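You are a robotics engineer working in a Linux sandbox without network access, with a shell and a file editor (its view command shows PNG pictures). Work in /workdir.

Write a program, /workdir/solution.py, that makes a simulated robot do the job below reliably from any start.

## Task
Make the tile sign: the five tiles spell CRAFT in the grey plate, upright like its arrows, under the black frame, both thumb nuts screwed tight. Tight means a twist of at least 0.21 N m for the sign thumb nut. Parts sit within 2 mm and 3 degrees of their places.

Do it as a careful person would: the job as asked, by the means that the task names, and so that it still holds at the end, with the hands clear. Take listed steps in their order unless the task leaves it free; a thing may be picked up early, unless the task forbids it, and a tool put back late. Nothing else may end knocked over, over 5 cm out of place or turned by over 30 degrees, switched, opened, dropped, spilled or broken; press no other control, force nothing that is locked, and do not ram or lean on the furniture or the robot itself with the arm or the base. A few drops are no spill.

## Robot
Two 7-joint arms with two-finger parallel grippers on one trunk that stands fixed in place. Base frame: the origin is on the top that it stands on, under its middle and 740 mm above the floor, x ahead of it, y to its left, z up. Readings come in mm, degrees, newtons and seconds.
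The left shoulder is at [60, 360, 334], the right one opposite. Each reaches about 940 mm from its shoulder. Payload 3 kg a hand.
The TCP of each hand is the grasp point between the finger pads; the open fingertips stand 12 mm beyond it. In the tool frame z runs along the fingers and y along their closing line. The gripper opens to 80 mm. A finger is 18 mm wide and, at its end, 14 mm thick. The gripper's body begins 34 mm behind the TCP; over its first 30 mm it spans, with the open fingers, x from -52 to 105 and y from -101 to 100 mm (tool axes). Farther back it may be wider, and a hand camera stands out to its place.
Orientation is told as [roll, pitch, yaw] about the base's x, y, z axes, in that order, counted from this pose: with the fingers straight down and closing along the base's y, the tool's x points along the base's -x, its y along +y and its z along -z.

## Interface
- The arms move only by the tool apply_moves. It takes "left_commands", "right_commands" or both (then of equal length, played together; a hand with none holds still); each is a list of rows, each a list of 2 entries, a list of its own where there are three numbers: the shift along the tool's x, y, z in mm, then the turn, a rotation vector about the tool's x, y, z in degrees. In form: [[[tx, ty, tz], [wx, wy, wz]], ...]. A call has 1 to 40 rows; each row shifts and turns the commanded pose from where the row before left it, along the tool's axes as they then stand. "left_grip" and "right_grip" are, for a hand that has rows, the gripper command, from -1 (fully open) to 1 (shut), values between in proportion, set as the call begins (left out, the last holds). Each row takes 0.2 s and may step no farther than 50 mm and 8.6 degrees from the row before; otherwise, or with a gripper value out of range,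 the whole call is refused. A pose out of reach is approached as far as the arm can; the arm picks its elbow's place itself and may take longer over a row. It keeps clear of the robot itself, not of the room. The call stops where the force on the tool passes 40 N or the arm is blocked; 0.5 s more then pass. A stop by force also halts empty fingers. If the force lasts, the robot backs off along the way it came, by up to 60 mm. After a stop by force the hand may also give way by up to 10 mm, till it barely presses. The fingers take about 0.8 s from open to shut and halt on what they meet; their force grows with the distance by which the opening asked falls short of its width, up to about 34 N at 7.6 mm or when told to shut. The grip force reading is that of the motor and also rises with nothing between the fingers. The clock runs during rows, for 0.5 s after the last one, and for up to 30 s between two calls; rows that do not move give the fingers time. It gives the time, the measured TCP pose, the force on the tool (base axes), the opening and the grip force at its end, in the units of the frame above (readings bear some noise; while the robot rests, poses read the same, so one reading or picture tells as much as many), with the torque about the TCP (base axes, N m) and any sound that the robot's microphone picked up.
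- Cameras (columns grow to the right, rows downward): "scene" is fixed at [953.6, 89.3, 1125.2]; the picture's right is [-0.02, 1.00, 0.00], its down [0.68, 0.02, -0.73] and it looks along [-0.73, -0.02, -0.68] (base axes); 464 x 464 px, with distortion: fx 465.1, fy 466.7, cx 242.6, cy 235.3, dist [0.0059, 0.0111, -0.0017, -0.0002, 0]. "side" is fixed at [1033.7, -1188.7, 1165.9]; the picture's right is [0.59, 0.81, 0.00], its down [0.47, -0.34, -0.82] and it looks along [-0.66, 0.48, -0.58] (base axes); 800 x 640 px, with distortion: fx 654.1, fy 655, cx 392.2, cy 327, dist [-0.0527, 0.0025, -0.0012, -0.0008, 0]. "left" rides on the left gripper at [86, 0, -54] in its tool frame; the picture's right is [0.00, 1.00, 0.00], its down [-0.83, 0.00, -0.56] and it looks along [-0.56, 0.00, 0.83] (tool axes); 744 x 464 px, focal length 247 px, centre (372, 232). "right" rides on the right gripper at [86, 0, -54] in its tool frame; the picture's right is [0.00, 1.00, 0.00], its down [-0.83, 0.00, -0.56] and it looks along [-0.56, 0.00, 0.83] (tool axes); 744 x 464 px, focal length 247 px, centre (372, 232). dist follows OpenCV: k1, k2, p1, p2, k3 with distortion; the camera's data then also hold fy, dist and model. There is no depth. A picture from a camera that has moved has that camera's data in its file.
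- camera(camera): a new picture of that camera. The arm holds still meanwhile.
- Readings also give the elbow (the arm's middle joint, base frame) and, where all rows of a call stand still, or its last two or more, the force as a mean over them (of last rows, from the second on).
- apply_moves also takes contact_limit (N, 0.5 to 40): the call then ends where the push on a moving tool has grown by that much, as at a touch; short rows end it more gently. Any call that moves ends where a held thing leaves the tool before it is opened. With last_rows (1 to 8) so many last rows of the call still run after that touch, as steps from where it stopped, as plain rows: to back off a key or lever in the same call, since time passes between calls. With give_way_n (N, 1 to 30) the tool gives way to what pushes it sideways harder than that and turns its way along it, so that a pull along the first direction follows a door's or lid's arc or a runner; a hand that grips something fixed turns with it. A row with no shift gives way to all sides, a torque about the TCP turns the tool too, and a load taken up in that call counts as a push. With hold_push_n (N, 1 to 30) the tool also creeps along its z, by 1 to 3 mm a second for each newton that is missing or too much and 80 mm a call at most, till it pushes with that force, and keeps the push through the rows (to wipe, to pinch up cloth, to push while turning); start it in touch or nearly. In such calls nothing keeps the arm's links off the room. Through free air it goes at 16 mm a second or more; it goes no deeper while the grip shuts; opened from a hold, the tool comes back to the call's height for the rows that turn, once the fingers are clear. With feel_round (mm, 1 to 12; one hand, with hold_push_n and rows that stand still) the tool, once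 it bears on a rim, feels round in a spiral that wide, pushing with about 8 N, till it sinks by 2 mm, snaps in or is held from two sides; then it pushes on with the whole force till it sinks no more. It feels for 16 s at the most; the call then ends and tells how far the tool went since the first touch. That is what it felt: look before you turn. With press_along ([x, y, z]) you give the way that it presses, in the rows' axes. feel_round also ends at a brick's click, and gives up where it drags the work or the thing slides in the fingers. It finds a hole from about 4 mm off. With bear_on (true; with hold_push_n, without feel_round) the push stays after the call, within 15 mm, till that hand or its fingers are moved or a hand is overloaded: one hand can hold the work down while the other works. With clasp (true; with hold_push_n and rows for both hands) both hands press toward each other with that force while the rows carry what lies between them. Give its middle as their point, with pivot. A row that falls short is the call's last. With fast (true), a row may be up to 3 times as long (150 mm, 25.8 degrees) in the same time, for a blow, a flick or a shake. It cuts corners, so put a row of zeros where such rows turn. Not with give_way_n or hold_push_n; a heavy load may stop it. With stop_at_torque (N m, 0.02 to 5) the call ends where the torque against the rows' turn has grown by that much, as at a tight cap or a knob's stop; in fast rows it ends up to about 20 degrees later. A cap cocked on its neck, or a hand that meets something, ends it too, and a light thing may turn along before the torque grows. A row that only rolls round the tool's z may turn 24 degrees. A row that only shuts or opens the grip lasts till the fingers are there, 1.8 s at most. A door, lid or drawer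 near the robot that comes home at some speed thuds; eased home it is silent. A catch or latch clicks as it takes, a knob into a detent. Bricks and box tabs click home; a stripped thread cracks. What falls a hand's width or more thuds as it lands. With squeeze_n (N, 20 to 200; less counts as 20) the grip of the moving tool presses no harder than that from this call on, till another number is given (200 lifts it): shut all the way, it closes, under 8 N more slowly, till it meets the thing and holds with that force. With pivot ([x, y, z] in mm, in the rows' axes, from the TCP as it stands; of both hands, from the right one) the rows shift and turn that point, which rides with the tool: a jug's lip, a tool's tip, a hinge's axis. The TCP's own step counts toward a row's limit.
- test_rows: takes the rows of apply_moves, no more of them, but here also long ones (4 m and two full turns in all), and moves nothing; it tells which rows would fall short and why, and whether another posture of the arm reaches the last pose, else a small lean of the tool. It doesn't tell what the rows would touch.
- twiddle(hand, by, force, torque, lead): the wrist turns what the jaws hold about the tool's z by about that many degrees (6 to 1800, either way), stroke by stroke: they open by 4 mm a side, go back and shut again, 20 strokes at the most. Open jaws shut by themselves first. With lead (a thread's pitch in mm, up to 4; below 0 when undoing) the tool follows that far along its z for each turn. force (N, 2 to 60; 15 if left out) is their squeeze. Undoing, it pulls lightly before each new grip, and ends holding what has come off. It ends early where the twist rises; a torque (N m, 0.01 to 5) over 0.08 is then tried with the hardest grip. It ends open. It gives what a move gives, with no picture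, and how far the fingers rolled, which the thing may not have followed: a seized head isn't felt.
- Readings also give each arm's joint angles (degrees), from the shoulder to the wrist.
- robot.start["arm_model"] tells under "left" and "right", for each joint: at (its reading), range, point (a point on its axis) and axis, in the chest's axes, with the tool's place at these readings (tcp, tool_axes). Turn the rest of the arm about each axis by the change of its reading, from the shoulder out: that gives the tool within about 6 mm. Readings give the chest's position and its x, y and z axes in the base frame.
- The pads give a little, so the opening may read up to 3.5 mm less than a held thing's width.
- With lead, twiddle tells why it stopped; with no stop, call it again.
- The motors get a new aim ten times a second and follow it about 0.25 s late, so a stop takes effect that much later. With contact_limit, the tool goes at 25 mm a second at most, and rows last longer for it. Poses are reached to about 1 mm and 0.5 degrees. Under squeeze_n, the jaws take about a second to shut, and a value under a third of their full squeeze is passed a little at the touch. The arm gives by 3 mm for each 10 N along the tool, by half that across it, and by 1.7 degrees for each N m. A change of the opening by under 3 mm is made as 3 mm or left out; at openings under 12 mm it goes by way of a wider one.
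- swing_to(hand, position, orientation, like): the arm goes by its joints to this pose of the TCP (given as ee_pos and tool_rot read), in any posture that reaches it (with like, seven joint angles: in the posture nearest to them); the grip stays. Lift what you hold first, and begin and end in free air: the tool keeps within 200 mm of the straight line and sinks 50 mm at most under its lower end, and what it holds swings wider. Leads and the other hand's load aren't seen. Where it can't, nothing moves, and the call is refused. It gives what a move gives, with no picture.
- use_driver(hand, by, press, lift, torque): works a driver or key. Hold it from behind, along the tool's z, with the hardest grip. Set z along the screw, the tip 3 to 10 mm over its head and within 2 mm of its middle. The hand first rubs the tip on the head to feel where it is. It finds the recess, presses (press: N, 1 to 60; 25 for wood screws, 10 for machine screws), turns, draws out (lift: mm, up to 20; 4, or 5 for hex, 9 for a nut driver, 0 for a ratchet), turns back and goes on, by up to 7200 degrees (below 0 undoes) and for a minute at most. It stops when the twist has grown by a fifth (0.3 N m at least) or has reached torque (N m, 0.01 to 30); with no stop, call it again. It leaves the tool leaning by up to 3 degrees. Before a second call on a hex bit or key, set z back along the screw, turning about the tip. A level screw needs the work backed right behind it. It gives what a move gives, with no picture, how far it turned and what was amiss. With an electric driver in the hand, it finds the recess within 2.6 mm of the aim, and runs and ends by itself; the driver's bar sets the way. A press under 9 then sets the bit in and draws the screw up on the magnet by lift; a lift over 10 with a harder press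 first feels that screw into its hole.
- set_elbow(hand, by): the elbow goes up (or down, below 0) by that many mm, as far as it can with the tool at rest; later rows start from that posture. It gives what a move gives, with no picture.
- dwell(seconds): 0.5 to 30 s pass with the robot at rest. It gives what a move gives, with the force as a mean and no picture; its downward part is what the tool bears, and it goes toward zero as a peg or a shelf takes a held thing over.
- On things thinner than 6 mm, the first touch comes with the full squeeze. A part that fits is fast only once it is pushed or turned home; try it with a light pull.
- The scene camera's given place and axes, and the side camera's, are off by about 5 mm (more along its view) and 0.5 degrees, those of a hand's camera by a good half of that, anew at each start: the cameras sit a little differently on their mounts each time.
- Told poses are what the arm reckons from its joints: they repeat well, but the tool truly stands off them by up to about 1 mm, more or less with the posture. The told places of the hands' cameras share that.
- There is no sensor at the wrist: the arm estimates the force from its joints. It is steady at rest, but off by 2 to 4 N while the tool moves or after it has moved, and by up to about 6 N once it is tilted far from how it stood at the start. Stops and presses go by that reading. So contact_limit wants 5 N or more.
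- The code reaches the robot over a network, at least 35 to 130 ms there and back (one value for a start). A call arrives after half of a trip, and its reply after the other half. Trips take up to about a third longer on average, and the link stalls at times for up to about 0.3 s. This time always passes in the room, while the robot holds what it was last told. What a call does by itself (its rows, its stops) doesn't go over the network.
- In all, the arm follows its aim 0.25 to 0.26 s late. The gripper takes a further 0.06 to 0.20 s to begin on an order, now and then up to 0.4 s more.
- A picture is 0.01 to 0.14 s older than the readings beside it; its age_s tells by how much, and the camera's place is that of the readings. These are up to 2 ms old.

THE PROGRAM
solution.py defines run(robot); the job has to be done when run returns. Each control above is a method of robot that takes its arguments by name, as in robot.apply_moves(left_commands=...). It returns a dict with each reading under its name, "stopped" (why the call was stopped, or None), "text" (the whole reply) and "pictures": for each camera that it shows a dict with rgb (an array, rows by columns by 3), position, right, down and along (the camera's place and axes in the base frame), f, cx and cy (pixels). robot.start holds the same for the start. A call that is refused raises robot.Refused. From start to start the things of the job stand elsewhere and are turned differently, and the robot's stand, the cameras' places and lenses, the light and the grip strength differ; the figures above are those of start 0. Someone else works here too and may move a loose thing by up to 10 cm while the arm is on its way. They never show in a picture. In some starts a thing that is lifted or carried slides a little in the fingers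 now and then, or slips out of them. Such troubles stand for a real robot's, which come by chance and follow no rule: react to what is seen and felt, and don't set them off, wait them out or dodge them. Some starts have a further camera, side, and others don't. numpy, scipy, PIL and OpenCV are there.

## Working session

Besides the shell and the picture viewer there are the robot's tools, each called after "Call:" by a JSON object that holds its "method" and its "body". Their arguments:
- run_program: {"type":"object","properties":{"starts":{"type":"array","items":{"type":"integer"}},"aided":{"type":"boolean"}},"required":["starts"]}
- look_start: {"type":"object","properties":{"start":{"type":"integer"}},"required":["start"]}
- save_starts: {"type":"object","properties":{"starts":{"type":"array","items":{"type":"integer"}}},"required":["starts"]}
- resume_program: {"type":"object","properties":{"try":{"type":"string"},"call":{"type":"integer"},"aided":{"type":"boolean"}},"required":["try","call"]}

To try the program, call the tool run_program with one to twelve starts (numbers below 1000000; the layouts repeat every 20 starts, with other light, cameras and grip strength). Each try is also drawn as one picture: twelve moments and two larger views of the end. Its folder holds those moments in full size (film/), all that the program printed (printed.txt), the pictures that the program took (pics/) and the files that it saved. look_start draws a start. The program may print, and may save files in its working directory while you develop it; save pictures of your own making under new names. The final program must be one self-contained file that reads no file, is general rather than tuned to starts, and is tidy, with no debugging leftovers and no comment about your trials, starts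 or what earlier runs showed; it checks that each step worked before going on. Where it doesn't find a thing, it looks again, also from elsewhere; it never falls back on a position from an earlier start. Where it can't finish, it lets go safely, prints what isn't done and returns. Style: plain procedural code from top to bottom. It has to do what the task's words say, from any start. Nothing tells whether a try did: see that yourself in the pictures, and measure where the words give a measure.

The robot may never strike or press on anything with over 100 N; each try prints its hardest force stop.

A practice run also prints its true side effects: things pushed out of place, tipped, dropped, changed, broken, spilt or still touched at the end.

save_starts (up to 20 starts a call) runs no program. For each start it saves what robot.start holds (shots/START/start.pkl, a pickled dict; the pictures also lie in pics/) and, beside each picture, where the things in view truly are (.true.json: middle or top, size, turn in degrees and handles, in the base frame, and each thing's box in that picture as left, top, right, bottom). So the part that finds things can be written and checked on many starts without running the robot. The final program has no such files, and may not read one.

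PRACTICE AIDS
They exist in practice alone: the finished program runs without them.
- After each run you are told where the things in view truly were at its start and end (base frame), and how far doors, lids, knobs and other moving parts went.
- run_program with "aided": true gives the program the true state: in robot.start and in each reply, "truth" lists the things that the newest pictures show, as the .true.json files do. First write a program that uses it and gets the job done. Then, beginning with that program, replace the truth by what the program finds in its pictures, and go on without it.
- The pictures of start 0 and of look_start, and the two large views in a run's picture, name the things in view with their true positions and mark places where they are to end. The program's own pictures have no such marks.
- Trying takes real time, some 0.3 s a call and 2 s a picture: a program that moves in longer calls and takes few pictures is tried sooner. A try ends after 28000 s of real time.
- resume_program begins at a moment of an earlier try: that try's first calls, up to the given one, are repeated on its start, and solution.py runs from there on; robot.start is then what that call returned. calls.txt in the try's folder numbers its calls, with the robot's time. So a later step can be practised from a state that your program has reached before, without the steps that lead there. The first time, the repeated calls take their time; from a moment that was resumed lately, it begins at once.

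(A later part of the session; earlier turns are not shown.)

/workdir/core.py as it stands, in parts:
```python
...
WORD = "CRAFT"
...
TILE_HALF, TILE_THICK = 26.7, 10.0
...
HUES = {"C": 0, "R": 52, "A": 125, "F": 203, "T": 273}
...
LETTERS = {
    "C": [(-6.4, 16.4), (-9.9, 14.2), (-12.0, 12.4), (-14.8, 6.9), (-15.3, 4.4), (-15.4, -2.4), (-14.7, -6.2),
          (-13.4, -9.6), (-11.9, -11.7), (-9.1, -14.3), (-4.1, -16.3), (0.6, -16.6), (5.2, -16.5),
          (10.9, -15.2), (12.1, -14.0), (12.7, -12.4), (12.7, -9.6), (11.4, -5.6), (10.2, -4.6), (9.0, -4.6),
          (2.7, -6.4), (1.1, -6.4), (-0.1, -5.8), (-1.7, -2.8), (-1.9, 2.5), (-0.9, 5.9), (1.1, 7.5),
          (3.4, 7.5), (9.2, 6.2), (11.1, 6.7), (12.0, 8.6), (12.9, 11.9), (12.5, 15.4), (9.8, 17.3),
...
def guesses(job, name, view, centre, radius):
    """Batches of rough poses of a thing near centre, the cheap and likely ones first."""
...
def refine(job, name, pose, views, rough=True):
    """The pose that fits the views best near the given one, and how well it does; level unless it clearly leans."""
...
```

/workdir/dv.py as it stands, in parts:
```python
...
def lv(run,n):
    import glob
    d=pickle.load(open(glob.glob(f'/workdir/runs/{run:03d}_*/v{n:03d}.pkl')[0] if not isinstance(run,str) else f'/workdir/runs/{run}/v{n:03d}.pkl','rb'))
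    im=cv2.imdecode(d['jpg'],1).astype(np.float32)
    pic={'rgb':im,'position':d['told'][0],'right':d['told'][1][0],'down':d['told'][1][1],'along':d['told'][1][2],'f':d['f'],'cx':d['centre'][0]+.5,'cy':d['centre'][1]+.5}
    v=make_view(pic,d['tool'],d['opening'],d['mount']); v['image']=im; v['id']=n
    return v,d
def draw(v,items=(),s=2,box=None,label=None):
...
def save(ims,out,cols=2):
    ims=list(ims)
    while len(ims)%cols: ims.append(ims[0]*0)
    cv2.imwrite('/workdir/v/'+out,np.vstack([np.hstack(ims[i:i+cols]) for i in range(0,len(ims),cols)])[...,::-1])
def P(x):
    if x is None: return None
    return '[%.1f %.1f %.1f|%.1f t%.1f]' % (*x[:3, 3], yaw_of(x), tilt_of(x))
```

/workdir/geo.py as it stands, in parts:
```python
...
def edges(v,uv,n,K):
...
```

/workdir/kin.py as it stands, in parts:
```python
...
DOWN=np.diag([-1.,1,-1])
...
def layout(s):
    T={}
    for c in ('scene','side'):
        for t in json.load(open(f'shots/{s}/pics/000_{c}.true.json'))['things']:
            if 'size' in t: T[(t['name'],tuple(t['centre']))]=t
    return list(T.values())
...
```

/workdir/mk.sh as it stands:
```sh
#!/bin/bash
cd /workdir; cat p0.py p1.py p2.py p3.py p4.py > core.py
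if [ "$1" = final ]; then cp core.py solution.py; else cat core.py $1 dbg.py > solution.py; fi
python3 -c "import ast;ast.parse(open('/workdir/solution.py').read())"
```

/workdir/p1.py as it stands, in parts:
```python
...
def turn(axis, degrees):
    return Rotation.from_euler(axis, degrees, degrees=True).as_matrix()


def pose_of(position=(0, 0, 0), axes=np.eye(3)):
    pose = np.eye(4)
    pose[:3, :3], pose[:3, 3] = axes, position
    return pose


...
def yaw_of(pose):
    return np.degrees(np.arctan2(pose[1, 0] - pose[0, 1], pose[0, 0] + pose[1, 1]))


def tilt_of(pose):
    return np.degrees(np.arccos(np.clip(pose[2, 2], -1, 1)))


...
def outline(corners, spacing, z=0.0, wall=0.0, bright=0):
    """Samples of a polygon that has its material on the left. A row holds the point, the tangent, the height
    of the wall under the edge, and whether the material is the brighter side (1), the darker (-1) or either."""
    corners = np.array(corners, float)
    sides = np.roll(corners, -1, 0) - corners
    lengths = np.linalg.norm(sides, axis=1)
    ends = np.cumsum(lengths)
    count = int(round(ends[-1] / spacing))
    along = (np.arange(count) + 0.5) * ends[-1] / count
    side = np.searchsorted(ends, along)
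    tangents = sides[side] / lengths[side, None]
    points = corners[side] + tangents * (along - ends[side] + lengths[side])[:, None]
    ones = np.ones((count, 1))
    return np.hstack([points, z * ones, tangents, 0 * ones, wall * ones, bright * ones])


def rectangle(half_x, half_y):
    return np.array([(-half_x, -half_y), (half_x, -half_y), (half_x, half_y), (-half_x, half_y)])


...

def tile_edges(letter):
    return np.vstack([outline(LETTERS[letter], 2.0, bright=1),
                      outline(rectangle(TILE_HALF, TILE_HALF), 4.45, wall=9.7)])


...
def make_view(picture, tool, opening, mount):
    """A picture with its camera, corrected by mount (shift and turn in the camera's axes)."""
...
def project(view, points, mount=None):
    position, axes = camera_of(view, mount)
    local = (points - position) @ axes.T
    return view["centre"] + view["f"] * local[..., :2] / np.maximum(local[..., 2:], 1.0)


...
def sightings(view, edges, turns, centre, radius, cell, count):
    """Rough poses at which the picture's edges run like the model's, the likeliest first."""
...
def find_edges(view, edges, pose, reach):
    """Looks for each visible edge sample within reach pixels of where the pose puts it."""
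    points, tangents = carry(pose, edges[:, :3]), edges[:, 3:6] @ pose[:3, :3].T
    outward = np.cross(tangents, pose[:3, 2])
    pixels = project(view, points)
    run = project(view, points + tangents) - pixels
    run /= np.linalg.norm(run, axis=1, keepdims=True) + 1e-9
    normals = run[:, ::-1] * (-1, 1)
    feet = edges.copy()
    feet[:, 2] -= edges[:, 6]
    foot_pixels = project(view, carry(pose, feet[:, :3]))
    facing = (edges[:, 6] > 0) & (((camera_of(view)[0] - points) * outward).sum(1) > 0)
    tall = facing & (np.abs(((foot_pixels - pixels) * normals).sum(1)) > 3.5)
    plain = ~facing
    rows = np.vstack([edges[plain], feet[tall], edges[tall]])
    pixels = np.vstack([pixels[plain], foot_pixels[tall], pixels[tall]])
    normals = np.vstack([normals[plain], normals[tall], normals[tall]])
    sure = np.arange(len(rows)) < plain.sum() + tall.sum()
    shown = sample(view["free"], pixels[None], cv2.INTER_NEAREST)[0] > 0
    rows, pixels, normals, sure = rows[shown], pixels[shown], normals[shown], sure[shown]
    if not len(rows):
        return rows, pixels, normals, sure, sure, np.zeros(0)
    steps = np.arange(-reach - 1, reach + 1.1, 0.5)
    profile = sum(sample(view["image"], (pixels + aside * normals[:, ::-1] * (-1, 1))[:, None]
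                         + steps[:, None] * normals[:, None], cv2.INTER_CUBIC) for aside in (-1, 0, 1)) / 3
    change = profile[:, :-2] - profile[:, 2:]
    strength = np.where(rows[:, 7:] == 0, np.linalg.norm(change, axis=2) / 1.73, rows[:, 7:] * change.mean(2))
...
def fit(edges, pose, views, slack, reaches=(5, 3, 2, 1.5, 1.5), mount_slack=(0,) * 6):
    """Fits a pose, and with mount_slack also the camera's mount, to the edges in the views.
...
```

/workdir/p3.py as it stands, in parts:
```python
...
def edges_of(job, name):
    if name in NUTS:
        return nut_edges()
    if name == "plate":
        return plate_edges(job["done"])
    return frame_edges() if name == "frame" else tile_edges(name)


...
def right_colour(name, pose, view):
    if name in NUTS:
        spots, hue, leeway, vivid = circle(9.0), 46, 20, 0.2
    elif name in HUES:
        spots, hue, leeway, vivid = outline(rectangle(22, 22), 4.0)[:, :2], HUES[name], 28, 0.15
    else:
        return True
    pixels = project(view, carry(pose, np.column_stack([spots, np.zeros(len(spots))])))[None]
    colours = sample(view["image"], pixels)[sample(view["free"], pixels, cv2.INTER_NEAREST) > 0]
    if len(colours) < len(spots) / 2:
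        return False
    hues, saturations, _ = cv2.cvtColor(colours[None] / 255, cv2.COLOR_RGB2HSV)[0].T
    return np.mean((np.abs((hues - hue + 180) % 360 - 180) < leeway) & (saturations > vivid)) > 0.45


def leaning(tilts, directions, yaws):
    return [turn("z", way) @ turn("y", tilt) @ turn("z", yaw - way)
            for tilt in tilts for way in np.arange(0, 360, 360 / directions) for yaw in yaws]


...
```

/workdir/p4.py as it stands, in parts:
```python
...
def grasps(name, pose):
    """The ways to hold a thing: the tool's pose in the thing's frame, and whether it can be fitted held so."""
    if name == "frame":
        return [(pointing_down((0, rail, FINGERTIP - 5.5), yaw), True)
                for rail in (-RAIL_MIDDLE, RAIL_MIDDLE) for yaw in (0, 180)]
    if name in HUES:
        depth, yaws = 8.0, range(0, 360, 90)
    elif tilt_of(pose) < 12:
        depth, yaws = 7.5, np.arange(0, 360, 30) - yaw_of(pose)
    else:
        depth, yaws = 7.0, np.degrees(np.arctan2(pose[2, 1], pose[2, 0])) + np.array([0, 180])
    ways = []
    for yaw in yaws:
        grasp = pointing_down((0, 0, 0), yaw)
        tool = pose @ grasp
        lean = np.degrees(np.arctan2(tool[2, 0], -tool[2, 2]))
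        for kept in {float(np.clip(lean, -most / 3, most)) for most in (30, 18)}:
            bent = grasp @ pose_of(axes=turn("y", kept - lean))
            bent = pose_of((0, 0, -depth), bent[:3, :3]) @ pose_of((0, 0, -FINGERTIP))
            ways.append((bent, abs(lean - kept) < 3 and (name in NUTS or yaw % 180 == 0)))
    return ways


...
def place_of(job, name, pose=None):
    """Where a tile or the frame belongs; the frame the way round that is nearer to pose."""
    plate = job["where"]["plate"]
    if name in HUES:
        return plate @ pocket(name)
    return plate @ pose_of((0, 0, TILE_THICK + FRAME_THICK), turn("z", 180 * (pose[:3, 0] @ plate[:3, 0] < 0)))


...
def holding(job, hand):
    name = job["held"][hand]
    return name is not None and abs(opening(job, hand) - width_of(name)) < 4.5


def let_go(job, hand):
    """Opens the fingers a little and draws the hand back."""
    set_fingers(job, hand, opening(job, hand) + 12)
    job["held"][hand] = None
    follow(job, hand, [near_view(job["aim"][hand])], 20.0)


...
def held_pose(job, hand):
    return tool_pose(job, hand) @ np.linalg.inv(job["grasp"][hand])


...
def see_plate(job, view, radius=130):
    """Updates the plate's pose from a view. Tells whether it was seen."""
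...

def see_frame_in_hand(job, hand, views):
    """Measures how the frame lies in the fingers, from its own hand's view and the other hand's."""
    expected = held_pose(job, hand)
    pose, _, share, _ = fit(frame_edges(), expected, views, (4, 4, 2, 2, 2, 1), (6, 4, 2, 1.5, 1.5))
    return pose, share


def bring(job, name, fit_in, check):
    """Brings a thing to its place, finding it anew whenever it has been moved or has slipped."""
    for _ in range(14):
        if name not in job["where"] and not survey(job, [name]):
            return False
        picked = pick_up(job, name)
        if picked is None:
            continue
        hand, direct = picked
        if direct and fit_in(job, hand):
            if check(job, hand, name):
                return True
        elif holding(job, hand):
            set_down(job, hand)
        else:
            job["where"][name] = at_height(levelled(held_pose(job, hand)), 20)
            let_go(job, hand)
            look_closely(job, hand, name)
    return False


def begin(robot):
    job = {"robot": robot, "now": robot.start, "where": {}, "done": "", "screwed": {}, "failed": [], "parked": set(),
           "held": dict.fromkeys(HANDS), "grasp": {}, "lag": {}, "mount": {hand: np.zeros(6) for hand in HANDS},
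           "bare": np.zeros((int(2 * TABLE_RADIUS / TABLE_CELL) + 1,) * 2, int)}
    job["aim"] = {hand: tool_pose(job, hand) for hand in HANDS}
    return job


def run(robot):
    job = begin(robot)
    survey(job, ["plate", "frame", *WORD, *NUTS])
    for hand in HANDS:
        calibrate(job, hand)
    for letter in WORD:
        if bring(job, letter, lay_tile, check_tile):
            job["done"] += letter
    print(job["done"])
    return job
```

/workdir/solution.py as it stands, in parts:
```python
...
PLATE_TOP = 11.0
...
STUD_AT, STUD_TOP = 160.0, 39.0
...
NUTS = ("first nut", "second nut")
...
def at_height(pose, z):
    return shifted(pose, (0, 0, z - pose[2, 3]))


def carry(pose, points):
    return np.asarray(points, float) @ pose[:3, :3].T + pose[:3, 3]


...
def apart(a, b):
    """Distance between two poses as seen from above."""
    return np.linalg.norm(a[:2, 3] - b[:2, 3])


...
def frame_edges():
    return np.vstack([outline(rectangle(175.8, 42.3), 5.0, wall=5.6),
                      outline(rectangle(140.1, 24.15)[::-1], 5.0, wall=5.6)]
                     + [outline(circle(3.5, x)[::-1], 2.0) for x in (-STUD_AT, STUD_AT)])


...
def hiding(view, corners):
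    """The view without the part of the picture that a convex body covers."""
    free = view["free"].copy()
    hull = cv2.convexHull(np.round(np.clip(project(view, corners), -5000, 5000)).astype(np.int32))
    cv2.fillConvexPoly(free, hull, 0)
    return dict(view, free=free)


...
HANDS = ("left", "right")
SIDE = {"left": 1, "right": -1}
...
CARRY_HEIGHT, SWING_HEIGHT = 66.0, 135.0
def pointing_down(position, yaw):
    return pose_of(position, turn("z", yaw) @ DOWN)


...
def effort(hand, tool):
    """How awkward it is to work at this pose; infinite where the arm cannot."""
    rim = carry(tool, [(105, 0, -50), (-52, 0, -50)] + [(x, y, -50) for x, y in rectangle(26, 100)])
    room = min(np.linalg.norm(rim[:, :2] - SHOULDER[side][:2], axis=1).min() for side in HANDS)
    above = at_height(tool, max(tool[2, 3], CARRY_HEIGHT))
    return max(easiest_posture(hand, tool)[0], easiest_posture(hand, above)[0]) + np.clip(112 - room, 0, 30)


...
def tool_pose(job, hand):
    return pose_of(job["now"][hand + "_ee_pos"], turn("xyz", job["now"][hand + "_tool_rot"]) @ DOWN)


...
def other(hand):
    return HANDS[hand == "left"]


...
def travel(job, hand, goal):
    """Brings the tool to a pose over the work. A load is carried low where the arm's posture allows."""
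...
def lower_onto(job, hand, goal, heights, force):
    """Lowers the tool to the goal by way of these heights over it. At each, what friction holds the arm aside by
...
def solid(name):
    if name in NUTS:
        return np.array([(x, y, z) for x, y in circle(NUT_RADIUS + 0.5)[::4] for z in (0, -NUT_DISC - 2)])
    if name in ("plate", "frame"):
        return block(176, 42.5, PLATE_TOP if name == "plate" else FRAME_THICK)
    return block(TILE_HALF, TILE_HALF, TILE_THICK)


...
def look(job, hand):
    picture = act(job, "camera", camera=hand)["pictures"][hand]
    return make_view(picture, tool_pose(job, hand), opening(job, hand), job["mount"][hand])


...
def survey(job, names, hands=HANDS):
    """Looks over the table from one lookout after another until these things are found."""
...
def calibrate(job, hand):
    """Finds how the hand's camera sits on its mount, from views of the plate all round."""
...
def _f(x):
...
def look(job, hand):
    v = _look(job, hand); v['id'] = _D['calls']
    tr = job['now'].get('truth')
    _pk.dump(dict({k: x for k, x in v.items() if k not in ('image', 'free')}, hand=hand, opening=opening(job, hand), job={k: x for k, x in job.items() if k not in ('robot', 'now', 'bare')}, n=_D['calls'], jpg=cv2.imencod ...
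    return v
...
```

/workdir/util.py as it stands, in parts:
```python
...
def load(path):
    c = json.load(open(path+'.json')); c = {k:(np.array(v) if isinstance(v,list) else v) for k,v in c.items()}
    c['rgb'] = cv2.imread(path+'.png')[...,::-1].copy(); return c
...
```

View /workdir/v/a.png

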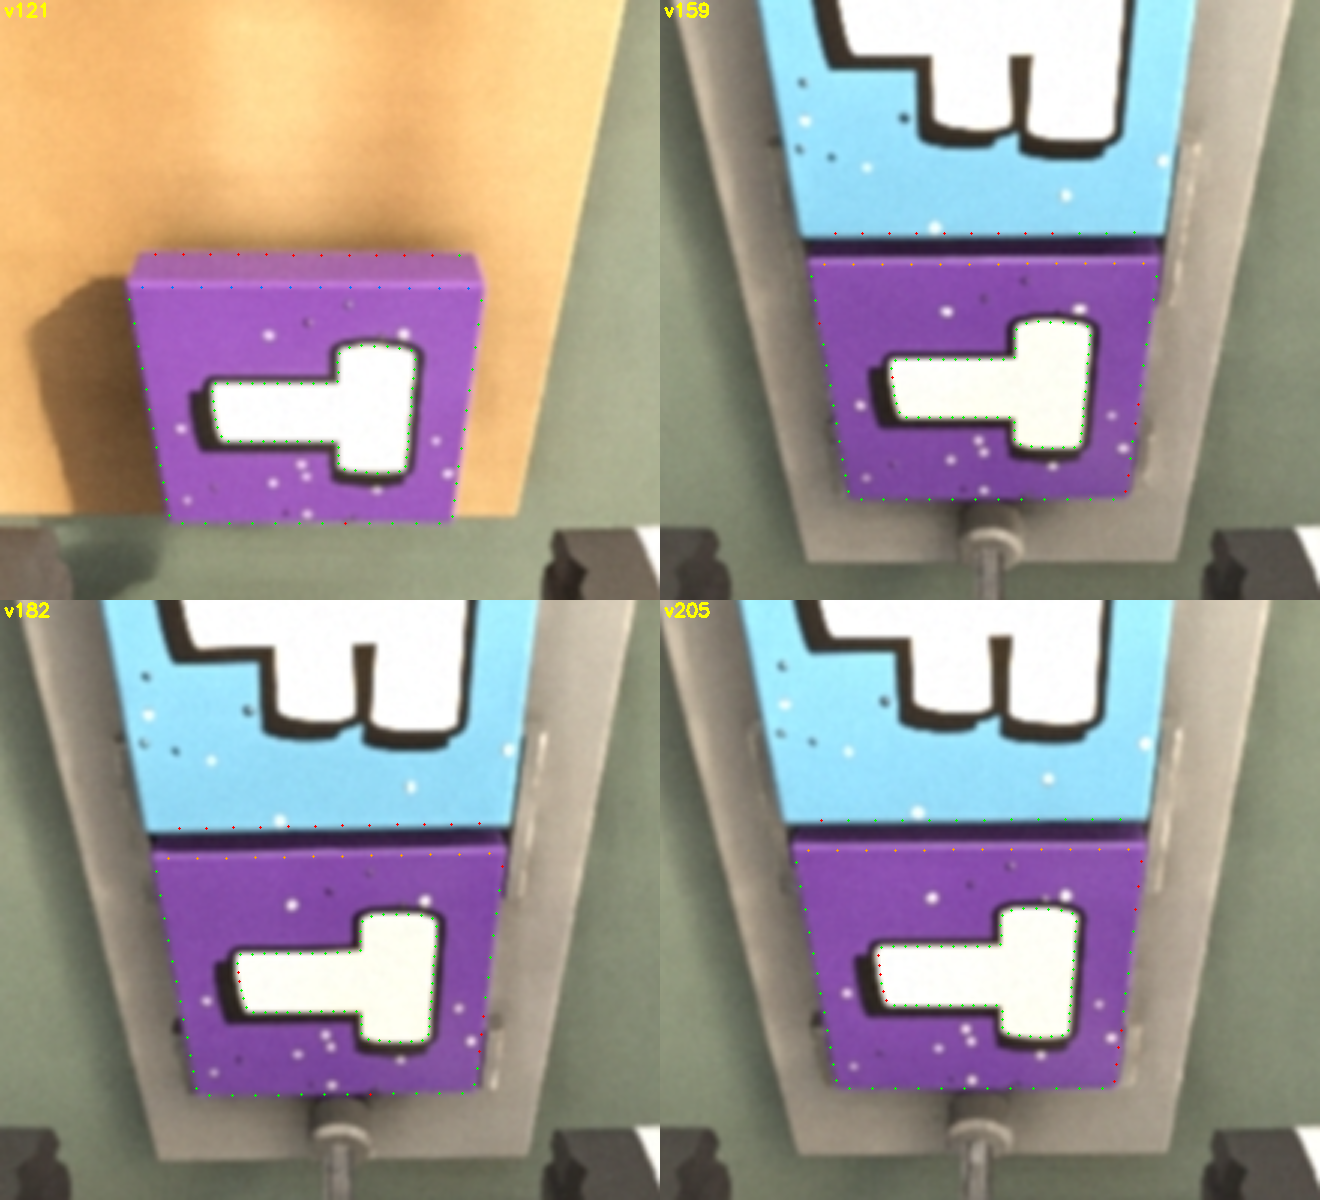

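```bash
cd /workdir && python3 - <<'E'
s=open('p1.py').read()
s=s.replace('''    """Samples of a polygon that has its material on the left. A row holds the point, the tangent, the height
    of the wall under the edge, and whether the material is the brighter side (1), the darker (-1) or either."""''','''    """Samples of a polygon that has its material on the left. A row holds the point, the tangent, the height
    of the wall under the edge (below 0 where its foot may be hidden), and whether the material is the brighter
    side (1), the darker (-1) or either."""''')
s=s.replace("4.45, wall=9.7)","4.45, wall=-TILE_THICK)")
s=s.replace("feet[:, 2] -= edges[:, 6]","feet[:, 2] -= np.abs(edges[:, 6])")
s=s.replace("facing = (edges[:, 6] > 0) &","facing = (edges[:, 6] != 0) &")
s=s.replace('''    plain = ~facing
    rows = np.vstack([edges[plain], feet[tall], edges[tall]])
    pixels = np.vstack([pixels[plain], foot_pixels[tall], pixels[tall]])
    normals = np.vstack([normals[plain], normals[tall], normals[tall]])
    sure = np.arange(len(rows)) < plain.sum() + tall.sum()
''','''    plain, footed = ~facing, tall & (edges[:, 6] > 0)
    rows = np.vstack([edges[plain], feet[footed], edges[tall]])
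    pixels = np.vstack([pixels[plain], foot_pixels[footed], pixels[tall]])
    normals = np.vstack([normals[plain], normals[footed], normals[tall]])
    sure = np.arange(len(rows)) < plain.sum() + footed.sum()
''')
open('p1.py','w').write(s)
E
./mk.sh; cat > t2.py <<'E'
from dv import *
for n,L in ((28,'C'),(43,'C'),(50,'R'),(65,'R'),(73,'A'),(88,'A'),(96,'F'),(113,'F'),(121,'T'),(124,'T'),(139,'T'),(159,'T'),(167,'T'),(182,'T'),(205,'T')):
    v,d=lv(8,n); job=d['job']
    c=job['where'][L][:3,3]
    res=[refine(job,L,g,[v]) for g in next(guesses(job,L,v,c,25))]
    res.sort(key=lambda r:-r[1])
    p=res[0][0]
    a=fit(outline(LETTERS[L],2.0,bright=1),p,[v],(3,3,3,0,0,2),(2,1.5,1.5))
    b=fit(outline(rectangle(TILE_HALF,TILE_HALF),4.45,wall=-10),p,[v],(3,3,3,0,0,2),(2,1.5,1.5))
    print(n,L,P(p),'%.2f %.2f'%(res[0][1],res[1][1]),'letter',P(a[0]),'%.2f'%a[2],'rim',P(b[0]),'%.2f'%b[2])
print(d['truth'][:2] if isinstance(d['truth'],list) else d['truth'])
E
python3 t2.py; cat t1.py | head -50
```

```text
28 C [366.5 -340.9 24.0|178.4 t0.0] 0.94 0.00 letter [365.9 -340.8 24.6|178.6 t0.0] 1.00 rim [366.7 -341.0 23.6|178.6 t0.0] 1.00
43 C [263.0 41.6 20.4|-95.7 t0.0] 0.87 0.00 letter [262.9 41.2 20.8|-95.8 t0.0] 1.00 rim [263.3 41.8 20.2|-95.9 t0.0] 0.67
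50 R [304.0 179.7 24.3|-80.8 t0.0] 1.00 0.47 letter [303.9 179.8 24.2|-80.7 t0.0] 1.00 rim [304.2 179.7 24.3|-80.9 t0.0] 1.00
65 R [257.3 -16.7 20.4|-95.6 t0.0] 1.00 0.49 letter [257.2 -16.9 20.6|-95.5 t0.0] 1.00 rim [257.3 -16.7 20.4|-95.6 t0.0] 1.00
73 A [379.3 282.6 24.1|9.3 t0.0] 0.87 0.32 letter [378.6 282.6 25.0|9.4 t0.0] 1.00 rim [379.3 282.6 23.8|9.4 t0.0] 0.83
88 A [252.3 -75.5 19.5|-95.2 t0.0] 0.87 0.00 letter [252.4 -74.4 20.7|-95.1 t0.0] 1.00 rim [252.4 -75.7 19.4|-95.2 t0.0] 0.75
96 F [363.5 -430.1 24.4|-91.5 t0.0] 1.00 0.38 letter [363.4 -430.4 24.8|-91.4 t0.0] 1.00 rim [363.5 -430.1 24.3|-91.5 t0.0] 1.00
113 F [245.9 -131.6 20.4|-95.5 t0.0] 1.00 0.45 letter [245.8 -132.0 20.9|-95.6 t0.0] 1.00 rim [246.0 -131.6 20.4|-95.5 t0.0] 1.00
121 T [393.3 193.2 24.0|-80.4 t0.0] 0.98 0.35 letter [393.1 193.9 24.8|-80.4 t0.0] 1.00 rim [393.3 193.1 24.1|-80.5 t0.0] 0.83
124 T [393.5 193.0 23.1|-80.4 t0.0] 1.00 0.50 letter [393.4 192.8 23.1|-80.1 t0.0] 0.96 rim [393.5 193.5 23.8|-80.5 t0.0] 1.00
139 T [246.3 -192.0 19.8|-94.8 t0.0] 0.88 0.44 letter [246.2 -191.3 20.6|-94.7 t0.0] 1.00 rim [246.5 -190.6 20.5|-94.3 t0.0] 0.79
159 T [248.8 -192.8 19.7|-94.2 t0.0] 0.88 0.44 letter [248.8 -192.0 20.6|-94.0 t0.0] 1.00 rim [248.9 -192.8 19.9|-94.2 t0.0] 0.79
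167 T [248.7 -192.9 18.1|-93.9 t0.0] 0.88 0.44 letter [248.6 -192.5 19.3|-94.4 t0.0] 1.00 rim [249.0 -192.5 18.6|-93.7 t0.0] 0.79
182 T [253.8 -193.2 19.8|-93.2 t0.0] 0.88 0.37 letter [253.8 -192.2 20.9|-93.2 t0.0] 1.00 rim [253.9 -193.3 19.8|-92.9 t0.0] 0.75
205 T [253.9 -193.2 19.4|-93.4 t0.0] 0.87 0.29 letter [253.9 -192.2 20.6|-93.5 t0.0] 1.00 rim [254.0 -193.2 19.5|-93.2 t0.0] 0.75
[{'name': 'sign plate', 'centre': [259.0, -76.0, 19.0], 'size': [352.0, 85.0, 38.0], 'yaw': -93.0, 'tilt': 0, 'foot_top_z': [0.0, 39.0]}, {'name': 'purple letter tile', 'centre': [252.0, -191.0, 16.0], 'size': [54.0, 54.0, 10.0], 'yaw': -94.0, 'tilt': 0, 'foot_top_z': [11.0, 21.0]}]
exec(open('p0.py').read()+open('p1.py').read())
import pickle,glob,time,sys
np.set_printoptions(suppress=True,linewidth=200,precision=2)
DOWN=np.diag([-1.,1,-1])
cal=pickle.load(open('cal0.pkl','rb'))
def ld(f,run,calib=True):
    p,r,t=pickle.load(open(f,'rb')); h='left' if 'left' in f else 'right'
    m=cal[run,h][4:10]+[0,0.6,-0.9,0,0,0]
    return make_view(p,pose_of(r[h+'_ee_pos'],turn('xyz',r[h+'_tool_rot'])@DOWN),r[h+'_gripper_width'],m*calib),t
from kin import layout
COL=dict(zip('CRAFT',('red','yellow','green','blue','purple')))
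if __name__=='__main__':
  for run,s in (('006_start9',9),('006_start8',8)):
    L=layout(s)
    for f in sorted(glob.glob(f'runs/{run}/over*'))[::3]+sorted(glob.glob(f'runs/{run}/over*'))[1::4]:
        v,_=ld(f,run,False); print(f); t0=time.time()
        for name,e,turns,z,cell in [(COL[l],tile_edges(l),[turn('z',a) for a in range(0,360,10)],25,2.0) for l in WORD]+[('sign plate',plate_edges(),[turn('z',a) for a in np.arange(0,360,2)],10.5,3.),('sign frame',frame_edges(),[turn('z',a) for a in np.arange(0,180,2)],26,3.)]:
            T=[t for t in L if t['name'].startswith(name)][0]
            out=[]
            for p in sightings(v,e,turns,np.array([330,0,z]) if cell==3 else np.array([330,np.sign(T['centre'][1])*300,z]),260,cell,4):
                q,_,sh,n=fit(e,p,[v],(8,8,8,1,1,8),(3,2,1.5,1.5))
                out.append(f"{'*' if np.hypot(*(q[:2,3]-T['centre'][:2]))<20 and abs((yaw_of(q)-T['yaw']+90)%(180 if 'frame' in name else 360)-90)<8 else ' '}{sh:.2f}/{n:.2f}")
            print('  ',name.ljust(10),' '.join(out))
        for T in L:
            if 'nut' in T['name']: print('   nut',[int(np.hypot(*(p[:2]-T['centre'][:2]))) for p in brass_spots(v,np.array([330,np.sign(T['centre'][1])*300,20]),260,6)])
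        print(time.time()-t0)
```

```bash
cd /workdir && python3 - <<'E'
s=open('p1.py').read()
s=s.replace('''    of the wall under the edge (below 0 where its foot may be hidden), and whether the material is the brighter
    side (1), the darker (-1) or either."""''','''    of the wall under the edge, and whether the material is the brighter side (1), the darker (-1) or either."""''')
s=s.replace("feet[:, 2] -= np.abs(edges[:, 6])","feet[:, 2] -= edges[:, 6]")
s=s.replace("facing = (edges[:, 6] != 0) &","facing = (edges[:, 6] > 0) &")
s=s.replace('''    plain, footed = ~facing, tall & (edges[:, 6] > 0)
    rows = np.vstack([edges[plain], feet[footed], edges[tall]])
    pixels = np.vstack([pixels[plain], foot_pixels[footed], pixels[tall]])
    normals = np.vstack([normals[plain], normals[footed], normals[tall]])
    sure = np.arange(len(rows)) < plain.sum() + footed.sum()
''','''    plain = ~facing
    rows = np.vstack([edges[plain], feet[tall], edges[tall]])
    pixels = np.vstack([pixels[plain], foot_pixels[tall], pixels[tall]])
    normals = np.vstack([normals[plain], normals[tall], normals[tall]])
    sure = np.arange(len(rows)) < plain.sum() + tall.sum()
''')
s=s.replace('''def tile_edges(letter):
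    return np.vstack([outline(LETTERS[letter], 2.0, bright=1),
                      outline(rectangle(TILE_HALF, TILE_HALF), 4.45, wall=-TILE_THICK)])
''','''def letter_edges(letter):
    return outline(LETTERS[letter], 1.5, bright=1)
''')
open('p1.py','w').write(s)
s=open('p3.py').read()
s=s.replace("else tile_edges(name)","else letter_edges(name)")
s=s.replace('''    elif name in HUES:
        yield sightings(view, edges, leaning([0]''','''    elif name in HUES:
        edges = np.vstack([edges, outline(rectangle(TILE_HALF, TILE_HALF), 3.3)])
        yield sightings(view, edges, leaning([0]''')
open('p3.py','w').write(s)
E
./mk.sh; cat > t3.py <<'E'
from dv import *
import glob,time
from kin import layout
cal=pickle.load(open('cal0.pkl','rb'))
def ld(f,run,calib=True):
    p,r,t=pickle.load(open(f,'rb')); h='left' if 'left' in f else 'right'
    m=cal[run,h][4:10]+[0,0.6,-0.9,0,0,0]
    return make_view(p,pose_of(r[h+'_ee_pos'],turn('xyz',r[h+'_tool_rot'])@DOWN),r[h+'_gripper_width'],m*calib),t
COL=dict(zip('CRAFT',('red','yellow','green','blue','purple')))
job={'where':{},'done':''}
if __name__=='__main__':
  for run,s in (('006_start9',9),('006_start8',8)):
    L=layout(s)
    for f in sorted(glob.glob(f'runs/{run}/over*')):
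        v,_=ld(f,run,False); out=[]
        for l in WORD:
            T=[t for t in L if t['name'].startswith(COL[l])][0]
            px=project(v,np.array(T['centre'],float))
            if not(20<px[0]<724 and 20<px[1]<385): continue
            res=[refine(job,l,g,[v]) for g in next(guesses(job,l,v,np.array([390,np.sign(T['centre'][1])*300,22.]),300))]
            res=sorted([(s,p) for p,s in res if right_colour(l,p,v)],key=lambda r:-r[0])
            out.append(l+':'+','.join(('*' if np.hypot(*(p[:2,3]-T['centre'][:2]))<20 and abs((yaw_of(p)-T['yaw']+180)%360-180)<8 else '')+'%.2f'%s+('t%.0f'%tilt_of(p) if tilt_of(p)>1 else '') for s,p in res[:2]))
        print(f[-22:],' '.join(out))
E
python3 t3.py
```

```text
start9/overleft_01.pkl C:*1.00 R:*0.96,0.44t5 F:*0.98,0.43
start9/overleft_02.pkl C:*1.00 R:*1.00,0.47 F:*0.98 T:
start9/overleft_03.pkl C:*1.00,0.67t7 F:*1.00
start9/overleft_04.pkl C:*1.00 R: A:0.97 T:*0.97,0.50
tart9/overright_30.pkl R:*1.00,0.44t4 A:*1.00 T:*1.00
tart9/overright_31.pkl R:*1.00,0.50 A:*1.00,0.34t11 T:*1.00
tart9/overright_32.pkl R:*1.00 A:*0.97 T:*1.00
tart9/overright_33.pkl C:*1.00,0.00 R:*1.00,0.40 F:*0.93,0.55 T:*0.97
start8/overleft_01.pkl R:*0.98,0.49 A:*1.00 T:*1.00
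start8/overleft_02.pkl R:*0.98,0.50 A:*0.93,0.00t5 T:*1.00
start8/overleft_03.pkl R:*0.98,0.47t7 A:*0.68 T:*1.00
start8/overleft_04.pkl C:*1.00 R:*1.00,0.47t7 A:*1.00,0.00 F:*0.93 T:*1.00
tart8/overright_33.pkl C:*1.00 R:*1.00,0.47t6 A:*1.00 F:*1.00,0.33 T:*1.00
tart8/overright_34.pkl C:*1.00 R:*0.96,0.56 F:*1.00 T:*0.97
tart8/overright_35.pkl C:*1.00 F:*1.00
tart8/overright_36.pkl R:0.44,0.00 A:*0.80t7 T:*0.82
```

```bash
cd /workdir && cat > t2.py <<'E'
from t3 import *
v,_=ld('runs/006_start9/overleft_04.pkl','006_start9',False)
T=[t for t in layout(9) if t['name'].startswith('green')][0]; print(T)
for g in next(guesses(job,'A',v,np.array([390,-300,22.]),300)):
    p,s=refine(job,'A',g,[v]); print(P(g),P(p),s)
E
python3 t2.py
python3 - <<'E'
s=open('/workdir/p4.py').read()
s=s.replace("depth, yaws = 8.0, range(0, 360, 90)","depth, yaws = 7.0, range(0, 360, 90)")
s=s.replace("FINGERTIP - 5.5), yaw)","FINGERTIP - 4.8), yaw)")
i=s.index("def see_frame_in_hand"); j=s.index("def bring")
new='''def watch_plate(job, hand, holder):
    """Posts a hand beyond the plate's end, clear of the holder's place, and has it look along the plate."""
    plate = job["where"]["plate"]
    outward = plate[:3, 0] * np.sign(plate[1, 0]) * SIDE[hand]
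    distance = 215 if holder[:3, 0] @ outward < 0 else 265
    posts = [pointing_down(plate[:3, 3] + distance * outward + side * plate[:3, 1] + (0, 0, 90),
                           np.degrees(np.arctan2(-outward[1], -outward[0]))) for side in (0, -30, 30, -60, 60)]
    for post in sorted(posts, key=lambda post: effort(hand, post) + apart(post, posts[0]) / 20):
        if travel(job, hand, post):
            return see_plate(job, hiding(look(job, hand), carry(held_pose(job, other(hand)), solid("frame"))))
    return False


def see_frame_in_hand(job, hand):
    """Has the other hand measure how the frame lies in this one's fingers."""
    tool = tool_pose(job, hand)
    view = hiding(look(job, other(hand)), carry(tool, [(x, y, z) for x, y in rectangle(30, 104) for z in (-32, -120)]))
    view = hiding(view, carry(tool, [(x, y, z) for x, y in rectangle(12, 32) for z in (13, -34)]))
    pose, _, share, count = fit(frame_edges(), held_pose(job, hand), [view], (5, 3, 3, 2, 2, 1), (9, 6, 4, 2, 1.5, 1.5))
    if share < 0.6 or count < 12:
        return False
    job["grasp"][hand] = np.linalg.inv(pose) @ tool
    return True


def lay_frame(job, hand):
    aside = at_height(job["aim"][hand], CARRY_HEIGHT)
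    clear = STUD_TOP - PLATE_TOP - TILE_THICK

    def goal():
        return place_of(job, "frame", held_pose(job, hand)) @ job["grasp"][hand]

    for _ in range(1):
        if not travel(job, hand, aside) or not holding(job, hand):
            return False
        look(job, hand)
        if not watch_plate(job, other(hand), goal()):
            continue
        if not travel(job, hand, at_height(goal(), CARRY_HEIGHT)) or not holding(job, hand):
            return False
        look(job, hand)
        if not see_frame_in_hand(job, hand):
            return False
        job["lag"][hand] = (np.zeros(3), 0.0)
        lower_onto(job, hand, goal(), clear + np.array([9, 7, 5.5, 4]), 6)
        if not see_frame_in_hand(job, hand):
            return False
        lower_onto(job, hand, goal(), clear + np.array([3, 2, 1, 0, -1, -2, -3, -5]), 6)
        if not see_frame_in_hand(job, hand):
            return False
        if tilt_of(held_pose(job, hand)) > 0.8:
            continue
        lower_onto(job, hand, goal(), [8, 3, -0.5], 6)
        see_frame_in_hand(job, hand)
        job["where"]["frame"] = held_pose(job, hand)
        let_go(job, hand)
        return True
    raise SystemExit


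def check_frame(job, hand, name):
    view = look(job, other(hand))
    pose, share = refine(job, name, job["where"][name], [view])
    print(_f(pose), share, _f(place_of(job, name, pose)))
    look(job, hand)
    job["where"][name] = pose
    return True


'''
s=s[:i]+new+s[j:]
i=s.index("def run(robot)")
s=s[:i]+'''def work(job):
    for letter in WORD:
        if letter not in job["done"] and bring(job, letter, lay_tile, check_tile):
            job["done"] += letter
    bring(job, "frame", lay_frame, check_frame)


def run(robot):
    job = begin(robot)
    survey(job, ["plate", "frame", *WORD, *NUTS])
    for hand in HANDS:
        calibrate(job, hand)
    work(job)
'''
open('/workdir/p4.py','w').write(s)
E
cat > res.py <<'E'
# usage: res.py RUN (end | viewcall) [code]  -> builds a solution.py that resumes
import sys,pickle,glob,base64,zlib,subprocess
run=glob.glob('/workdir/runs/%03d_*'%int(sys.argv[1]))[0] if sys.argv[1].isdigit() else '/workdir/runs/'+sys.argv[1]
end=pickle.load(open(run+'/job.pkl','rb'))
job=end if sys.argv[2]=='end' else dict(pickle.load(open(run+'/v%03d.pkl'%int(sys.argv[2]),'rb'))['job'],bare=end['bare'])
code=sys.argv[3] if len(sys.argv)>3 else 'work(job)'
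blob=base64.b64encode(zlib.compress(pickle.dumps(job))).decode()
open('/workdir/x_res.py','w').write(f'''

def run(robot):
    import pickle,base64,zlib
    job=begin(robot) if 'left_ee_pos' in robot.start else begin(type('R',(),dict(start=robot.dwell(seconds=0.5))))
    job['robot']=robot
    job.update(pickle.loads(zlib.decompress(base64.b64decode("{blob}"))))
'''+''.join('    '+l+'\n' for l in code.split('\n')))
subprocess.run(['/workdir/mk.sh','x_res.py'])
E
python3 res.py 8 end; tail -3 runs/008_start8/calls.txt | cut -c1-200
```

```text
{'name': 'green letter tile', 'centre': [310.0, -352.0, 20.0], 'size': [54.0, 54.0, 10.0], 'yaw': -154.0, 'tilt': 0, 'foot_top_z': [15.0, 25.0], 'box': [257, 427, 273, 440]}
[312.0 -374.0 22.0|-150.0 t0.0] [311.4 -374.1 22.5|-152.9 t0.0] 0.9655172413793104
[272.0 -292.0 22.0|-60.0 t0.0] [271.3 -292.4 23.3|-66.1 t9.7] 0.725
[354.0 -248.0 22.0|120.0 t0.0] [352.0 -246.7 20.5|118.5 t0.0] 0.0
[282.0 -268.0 22.0|0.0 t0.0] [282.6 -269.0 25.9|12.5 t7.9] 0.5
203 255.7 s apply_moves
204 256.6 s apply_moves
205 256.7 s camera
```

Call:
{"method": "resume_program", "body": {"try": "008_start8", "call": 204, "aided": true}}

```text
start 8: the program ran to its end; ended at 297 s after 46 calls; force stops 0; side effects: none; picture: runs/009_start8/film.png
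truly, at the start (base frame, mm): sign plate middle [251.0, -74.0, 19.0], turned -96.0 degrees; purple letter tile middle [392.0, 194.0, 20.0], turned -81.0 degrees; green letter tile middle [378.0, 283.0, 20.0], turned 9.0 degrees; yellow letter tile middle [303.0, 180.0, 20.0], turned -81.0 degrees; red letter tile middle [365.0, -341.0, 20.0], turned 179.0 degrees; blue letter tile middle [363.0, -431.0, 20.0], turned -91.0 degrees; sign frame middle [408.0, -77.0, 23.0], turned -83.0 degrees; sign thumb nut middle [281.0, 295.0, 16.0], turned 49.0 degrees; sign thumb nut middle [291.0, -377.0, 16.0], turned 41.0 degrees; frame rest board middle [408.0, -77.0, 10.0], turned -83.0 degrees; right tile board middle [319.0, -385.0, 8.0], turned -91.0 degrees; left tile board middle [340.0, 231.0, 8.0], turned -81.0 degrees; first print browser page middle [363.0, -792.0, 553.0], turned to -44.0 degrees (shut -55.0, open 55.0)
truly, at the end (base frame, mm): sign plate middle [259.0, -75.0, 19.0], turned -93.0 degrees; purple letter tile middle [253.0, -190.0, 16.0], turned -93.0 degrees; green letter tile middle [259.0, -75.0, 16.0], turned -93.0 degrees; yellow letter tile middle [262.0, -17.0, 16.0], turned -93.0 degrees; red letter tile middle [265.0, 41.0, 16.0], turned -93.0 degrees; blue letter tile middle [256.0, -133.0, 16.0], turned -93.0 degrees; sign frame middle [259.0, -74.0, 24.0], turned -93.0 degrees; sign thumb nut middle [281.0, 295.0, 16.0], turned 49.0 degrees; sign thumb nut middle [291.0, -377.0, 16.0], turned 41.0 degrees; frame rest board middle [408.0, -77.0, 10.0], turned -83.0 degrees; left tile board middle [340.0, 231.0, 8.0], turned -81.0 degrees; right tile board middle [319.0, -385.0, 8.0], turned -91.0 degrees
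truly, parts that move: first print browser page turns from -55 (shut) to 55 (open) degrees: -44 at the start, -44 to -44 on the way, -44 at the end
                                                            
                                                                                                                                                                                                        
                                                                                                                                                                                                        
                                                                                                                                                                                                        
                                                                                                                                                                                                        
                                                                                                                                                                                                        
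                                                                                                                                                                                                        
                                                                                                                                                                                                        
                                                                                                                                                                                                        
                                                                                                                                                                                                        
                                                                                                                                                                                                        
                                                                                                                                                                                                        
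                                                                                                                                                                                                        
END CRAFT {} 46 calls 48 s
```

```bash
cd /workdir && cat > lg <<'E'
#!/bin/bash
grep -v '^ *$' /workdir/runs/$1*/printed.txt | sed 's/ E \[[^]]*\]//; s/stopped in row/row/; s/the force on the tool changed by as much as/touch/' | cut -c1-${2:-175}
E
chmod +x lg; ./lg 009; cat > sh.py <<'E'
from dv import *
run=int(sys.argv[1]) if sys.argv[1].isdigit() else sys.argv[1]
ns=[int(a) for a in sys.argv[2].split(',')]
s=float(sys.argv[3]) if len(sys.argv)>3 else 1
box=tuple(int(a) for a in sys.argv[4].split(',')) if len(sys.argv)>4 else None
ims=[draw(lv(run,n)[0],(),s,box) for n in ns]
save(ims,'a.png',min(len(ims),max(1,1600//ims[0].shape[1])))
E
ls runs/009*/
```

```text
>bring  frame  
 >pick_up  frame
   #1 258s l apply T[253.3 -193.9 135.1|-94.1 t0.4] w65.3 q [ 67  23   3 120  -2  38 -22] F [1.7, -1.3, -1.6] 
   #2 261s l swing T[430.5 390.3 540.3|-0.1 t0.0] w65.3 q [ -4 -32   0 119   0  93  -4] F [0.5, -1.8, -1.0] 
  choose_grasp  frame = (right T[0.0 -33.2 7.2|-0.0 t0.0] True) 
  #4 263s r apply T[429.8 -389.5 539.6|-0.1 t0.1] w31.3 q [ -4 -32   0 119   0  93  -4] F [0.0, -1.0, -1.3] 
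  #5 266s r swing T[409.8 -76.9 135.4|6.9 t0.1] w31.3 q [ 26   5  12 147  -2  28  34] F [0.8, -1.9, -1.1] 
  spot  frame v6 [409.93 -77.05  28.52] 25 = P[408.3 -77.3 25.8|96.8 t0.0] 
  #7 269s r swing T[441.1 -73.3 135.1|97.0 t0.1] w31.3 q [ 37   8   0 142   0  30 -60] F [2.1, -0.7, 0.7] 
  #9 270s r apply T[440.9 -73.4 65.8|96.8 t0.1] w31.3 q [ 37  19   0 141   0  20 -60] F [-0.1, -2.0, 0.3] 
  #11 271s r apply T[441.3 -73.4 47.5|96.8 t0.1] w31.3 q [ 36  22   0 140   0  18 -60] F [-0.4, 0.0, 1.6] 
  #12 273s r apply T[441.2 -73.6 32.7|96.8 t0.1] w31.3 q [ 36  24   0 140   0  16 -60] F [1.5, -1.2, -1.1] 
  #13 274s r apply T[441.1 -73.7 32.7|96.8 t0.1] w17.7 q [ 36  24   0 140  -1  16 -60] F [1.3, -1.0, 1.8] 
 pick_up  = (right True) 
 >lay_frame  right
  #15 276s r apply T[441.1 -73.5 65.6|96.8 t0.1] w17.7 q [ 36  19   1 141  -1  20 -59] F [0.5, -1.2, -3.2] 
  #17 278s l swing T[272.1 138.9 135.0|-93.1 t0.2] w65.3 q [ -1 -26  60 170  46  32 -78] F [1.4, -1.3, -1.9] 
  #19 280s l apply T[271.7 138.9 101.0|-93.0 t0.2] w65.3 q [ -9 -14  68 170  42  20 -75] F [0.9, -2.2, -0.3] 
  see_plate  v20 = True P[261.1 -75.0 11.8|-93.1 t0.0]
  #22 282s r apply T[293.8 -76.9 66.6|87.1 t0.0] w17.7 q [ 48   8   2 161  -2  11 -35] F [2.4, -0.7, -1.0] 
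   fit see_frame_in_hand (v24) P[262.8 -75.8 58.2|87.4 t0.4] 0.64 21
  see_frame_in_hand  right = True 
   #25 283s r apply T[292.5 -76.5 63.0|86.8 t0.4] w17.7 q [ 48   9   2 161  -2  11 -35] F [2.9, -0.1, -0.3] 
   #26 284s r apply T[292.3 -76.8 61.2|86.8 t0.4] w17.7 q [ 48   9   2 161  -2  10 -35] F [2.0, 0.5, -1.3] 
   #27 285s r apply T[292.2 -75.8 60.1|86.8 t0.4] w17.7 q [ 48  10   2 161  -2  10 -35] F [1.2, 0.8, -1.8] 
   #28 286s r apply T[292.1 -75.9 58.6|86.3 t0.4] w17.7 q [ 48  10   2 161  -2  10 -34] F [0.9, -0.6, -0.3] 
  lower_onto  right T[292.1 -76.3 36.1|86.7 t0.4] [27.  25.  23.5 22. ] 6 = (22.50 None) 
   fit see_frame_in_hand (v29) P[260.9 -74.5 50.4|86.6 t0.0] 0.82 27
  see_frame_in_hand  right = True 
   #30 286s r apply T[291.6 -76.9 56.8|86.8 t0.3] w17.7 q [ 48  10   2 161  -3   9 -34] F [2.4, -1.6, -1.2] 
   #31 287s r apply T[292.8 -76.0 55.8|86.8 t0.3] w17.7 q [ 48  10   2 160  -3   9 -34] F [2.8, -1.1, -0.3] 
   #32 288s r apply T[292.8 -75.9 55.4|86.8 t0.3] w17.7 q [ 48  11   2 160  -3   9 -34] F [2.5, -0.7, -0.2] 
   #33 288s r apply T[291.7 -76.3 53.7|86.8 t0.3] w17.7 q [ 48  11   2 161  -3   9 -34] F [1.8, -0.6, -2.0] 
   #34 289s r apply T[292.5 -76.2 53.1|86.3 t0.3] w17.7 q [ 49  11   1 160  -3   9 -34] F [2.7, -1.4, -3.0] 
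   #35 290s r apply T[292.2 -75.9 51.8|86.3 t0.2] w17.7 q [ 48  11   2 160  -3   8 -34] F [2.0, -1.8, -0.9] 
   #36 291s r apply T[292.1 -75.8 51.4|86.8 t0.2] w17.7 q [ 51  12   0 160   0   8 -36] F [1.4, -0.7, -0.7] 
   #37 292s r apply T[292.0 -77.1 48.5|86.7 t0.2] w17.7 q [ 51  12   0 160   0   8 -36] F [2.1, -1.4, -1.3] 
  lower_onto  right T[292.3 -76.2 36.0|86.7 t0.4] [21. 20. 19. 18. 17. 16. 15. 13.] 6 = (12.50 None) 
   fit see_frame_in_hand (v38) P[260.8 -75.8 40.8|87.0 t0.2] 0.94 31
  see_frame_in_hand  right = True 
   #39 293s r apply T[292.2 -76.9 43.4|86.8 t0.4] w17.7 q [ 51  13   0 160  -1   7 -36] F [-0.3, -3.1, 0.4] 
   #40 294s r apply T[292.1 -76.6 37.9|86.7 t0.4] w17.7 q [ 51  14   0 160  -1   6 -35] F [0.8, -3.9, -0.8] 
   #41 295s r apply T[292.8 -76.6 35.0|86.8 t0.5] w17.7 q [ 51  15  -1 159  -1   6 -35] F [-0.6, -4.2, -0.4] 
  lower_onto  right T[292.3 -76.2 35.4|86.7 t0.3] (8 3 -0.50) 6 = (-0.41 None) 
   fit see_frame_in_hand (v42) P[261.6 -74.6 27.2|87.1 t0.4] 0.70 27
  see_frame_in_hand  right = True 
  #43 296s r apply T[292.9 -75.4 35.1|86.8 t0.0] w29.9 q [ 50  15   0 160   0   5 -36] F [0.8, -0.6, 1.2] 
  #44 297s r apply T[292.8 -76.0 66.2|86.8 t0.0] w29.9 q [ 50   8   1 161   0  11 -36] F [0.1, -0.2, -2.0] 
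 lay_frame  = True 
P[261.3 -73.7 26.7|87.1 t0.0] 0.0 P[261.1 -75.0 27.8|86.9 t0.0]
 check_frame  right frame = True 
bring  = True 
END CRAFT {} 46 calls 48 s
calls.txt
film
film.png
job.pkl
pics
printed.txt
solution.py
v006.pkl
v016.pkl
v020.pkl
v023.pkl
v024.pkl
v029.pkl
v038.pkl
v042.pkl
v045.pkl
v046.pkl
```

```bash
cd /workdir && cat > t2.py <<'E'
from dv import *
ims=[]
for n,box in ((20,None),(23,None)):
    ims.append(draw(lv(9,n)[0],(),1,None))
save(ims,'a.png')
ims=[]
for n,p in ((24,(262.8,-75.8,58.2,87.4)),(29,(260.9,-74.5,50.4,86.6)),(38,(260.8,-75.8,40.8,87)),(45,(261.3,-73.7,26.7,87.1))):
    v,d=lv(9,n)
    po,_,sh,c=fit(frame_edges(),pose_of(p[:3],turn('z',p[3])),[v],(1,1,1,.5,.5,.5),(2,1.5,1.5))
    ims.append(draw(v,[(frame_edges(),po)],3,(250,190,500,420)))
save(ims,'b.png')
E
python3 t2.py
```

```text
(no output)
```

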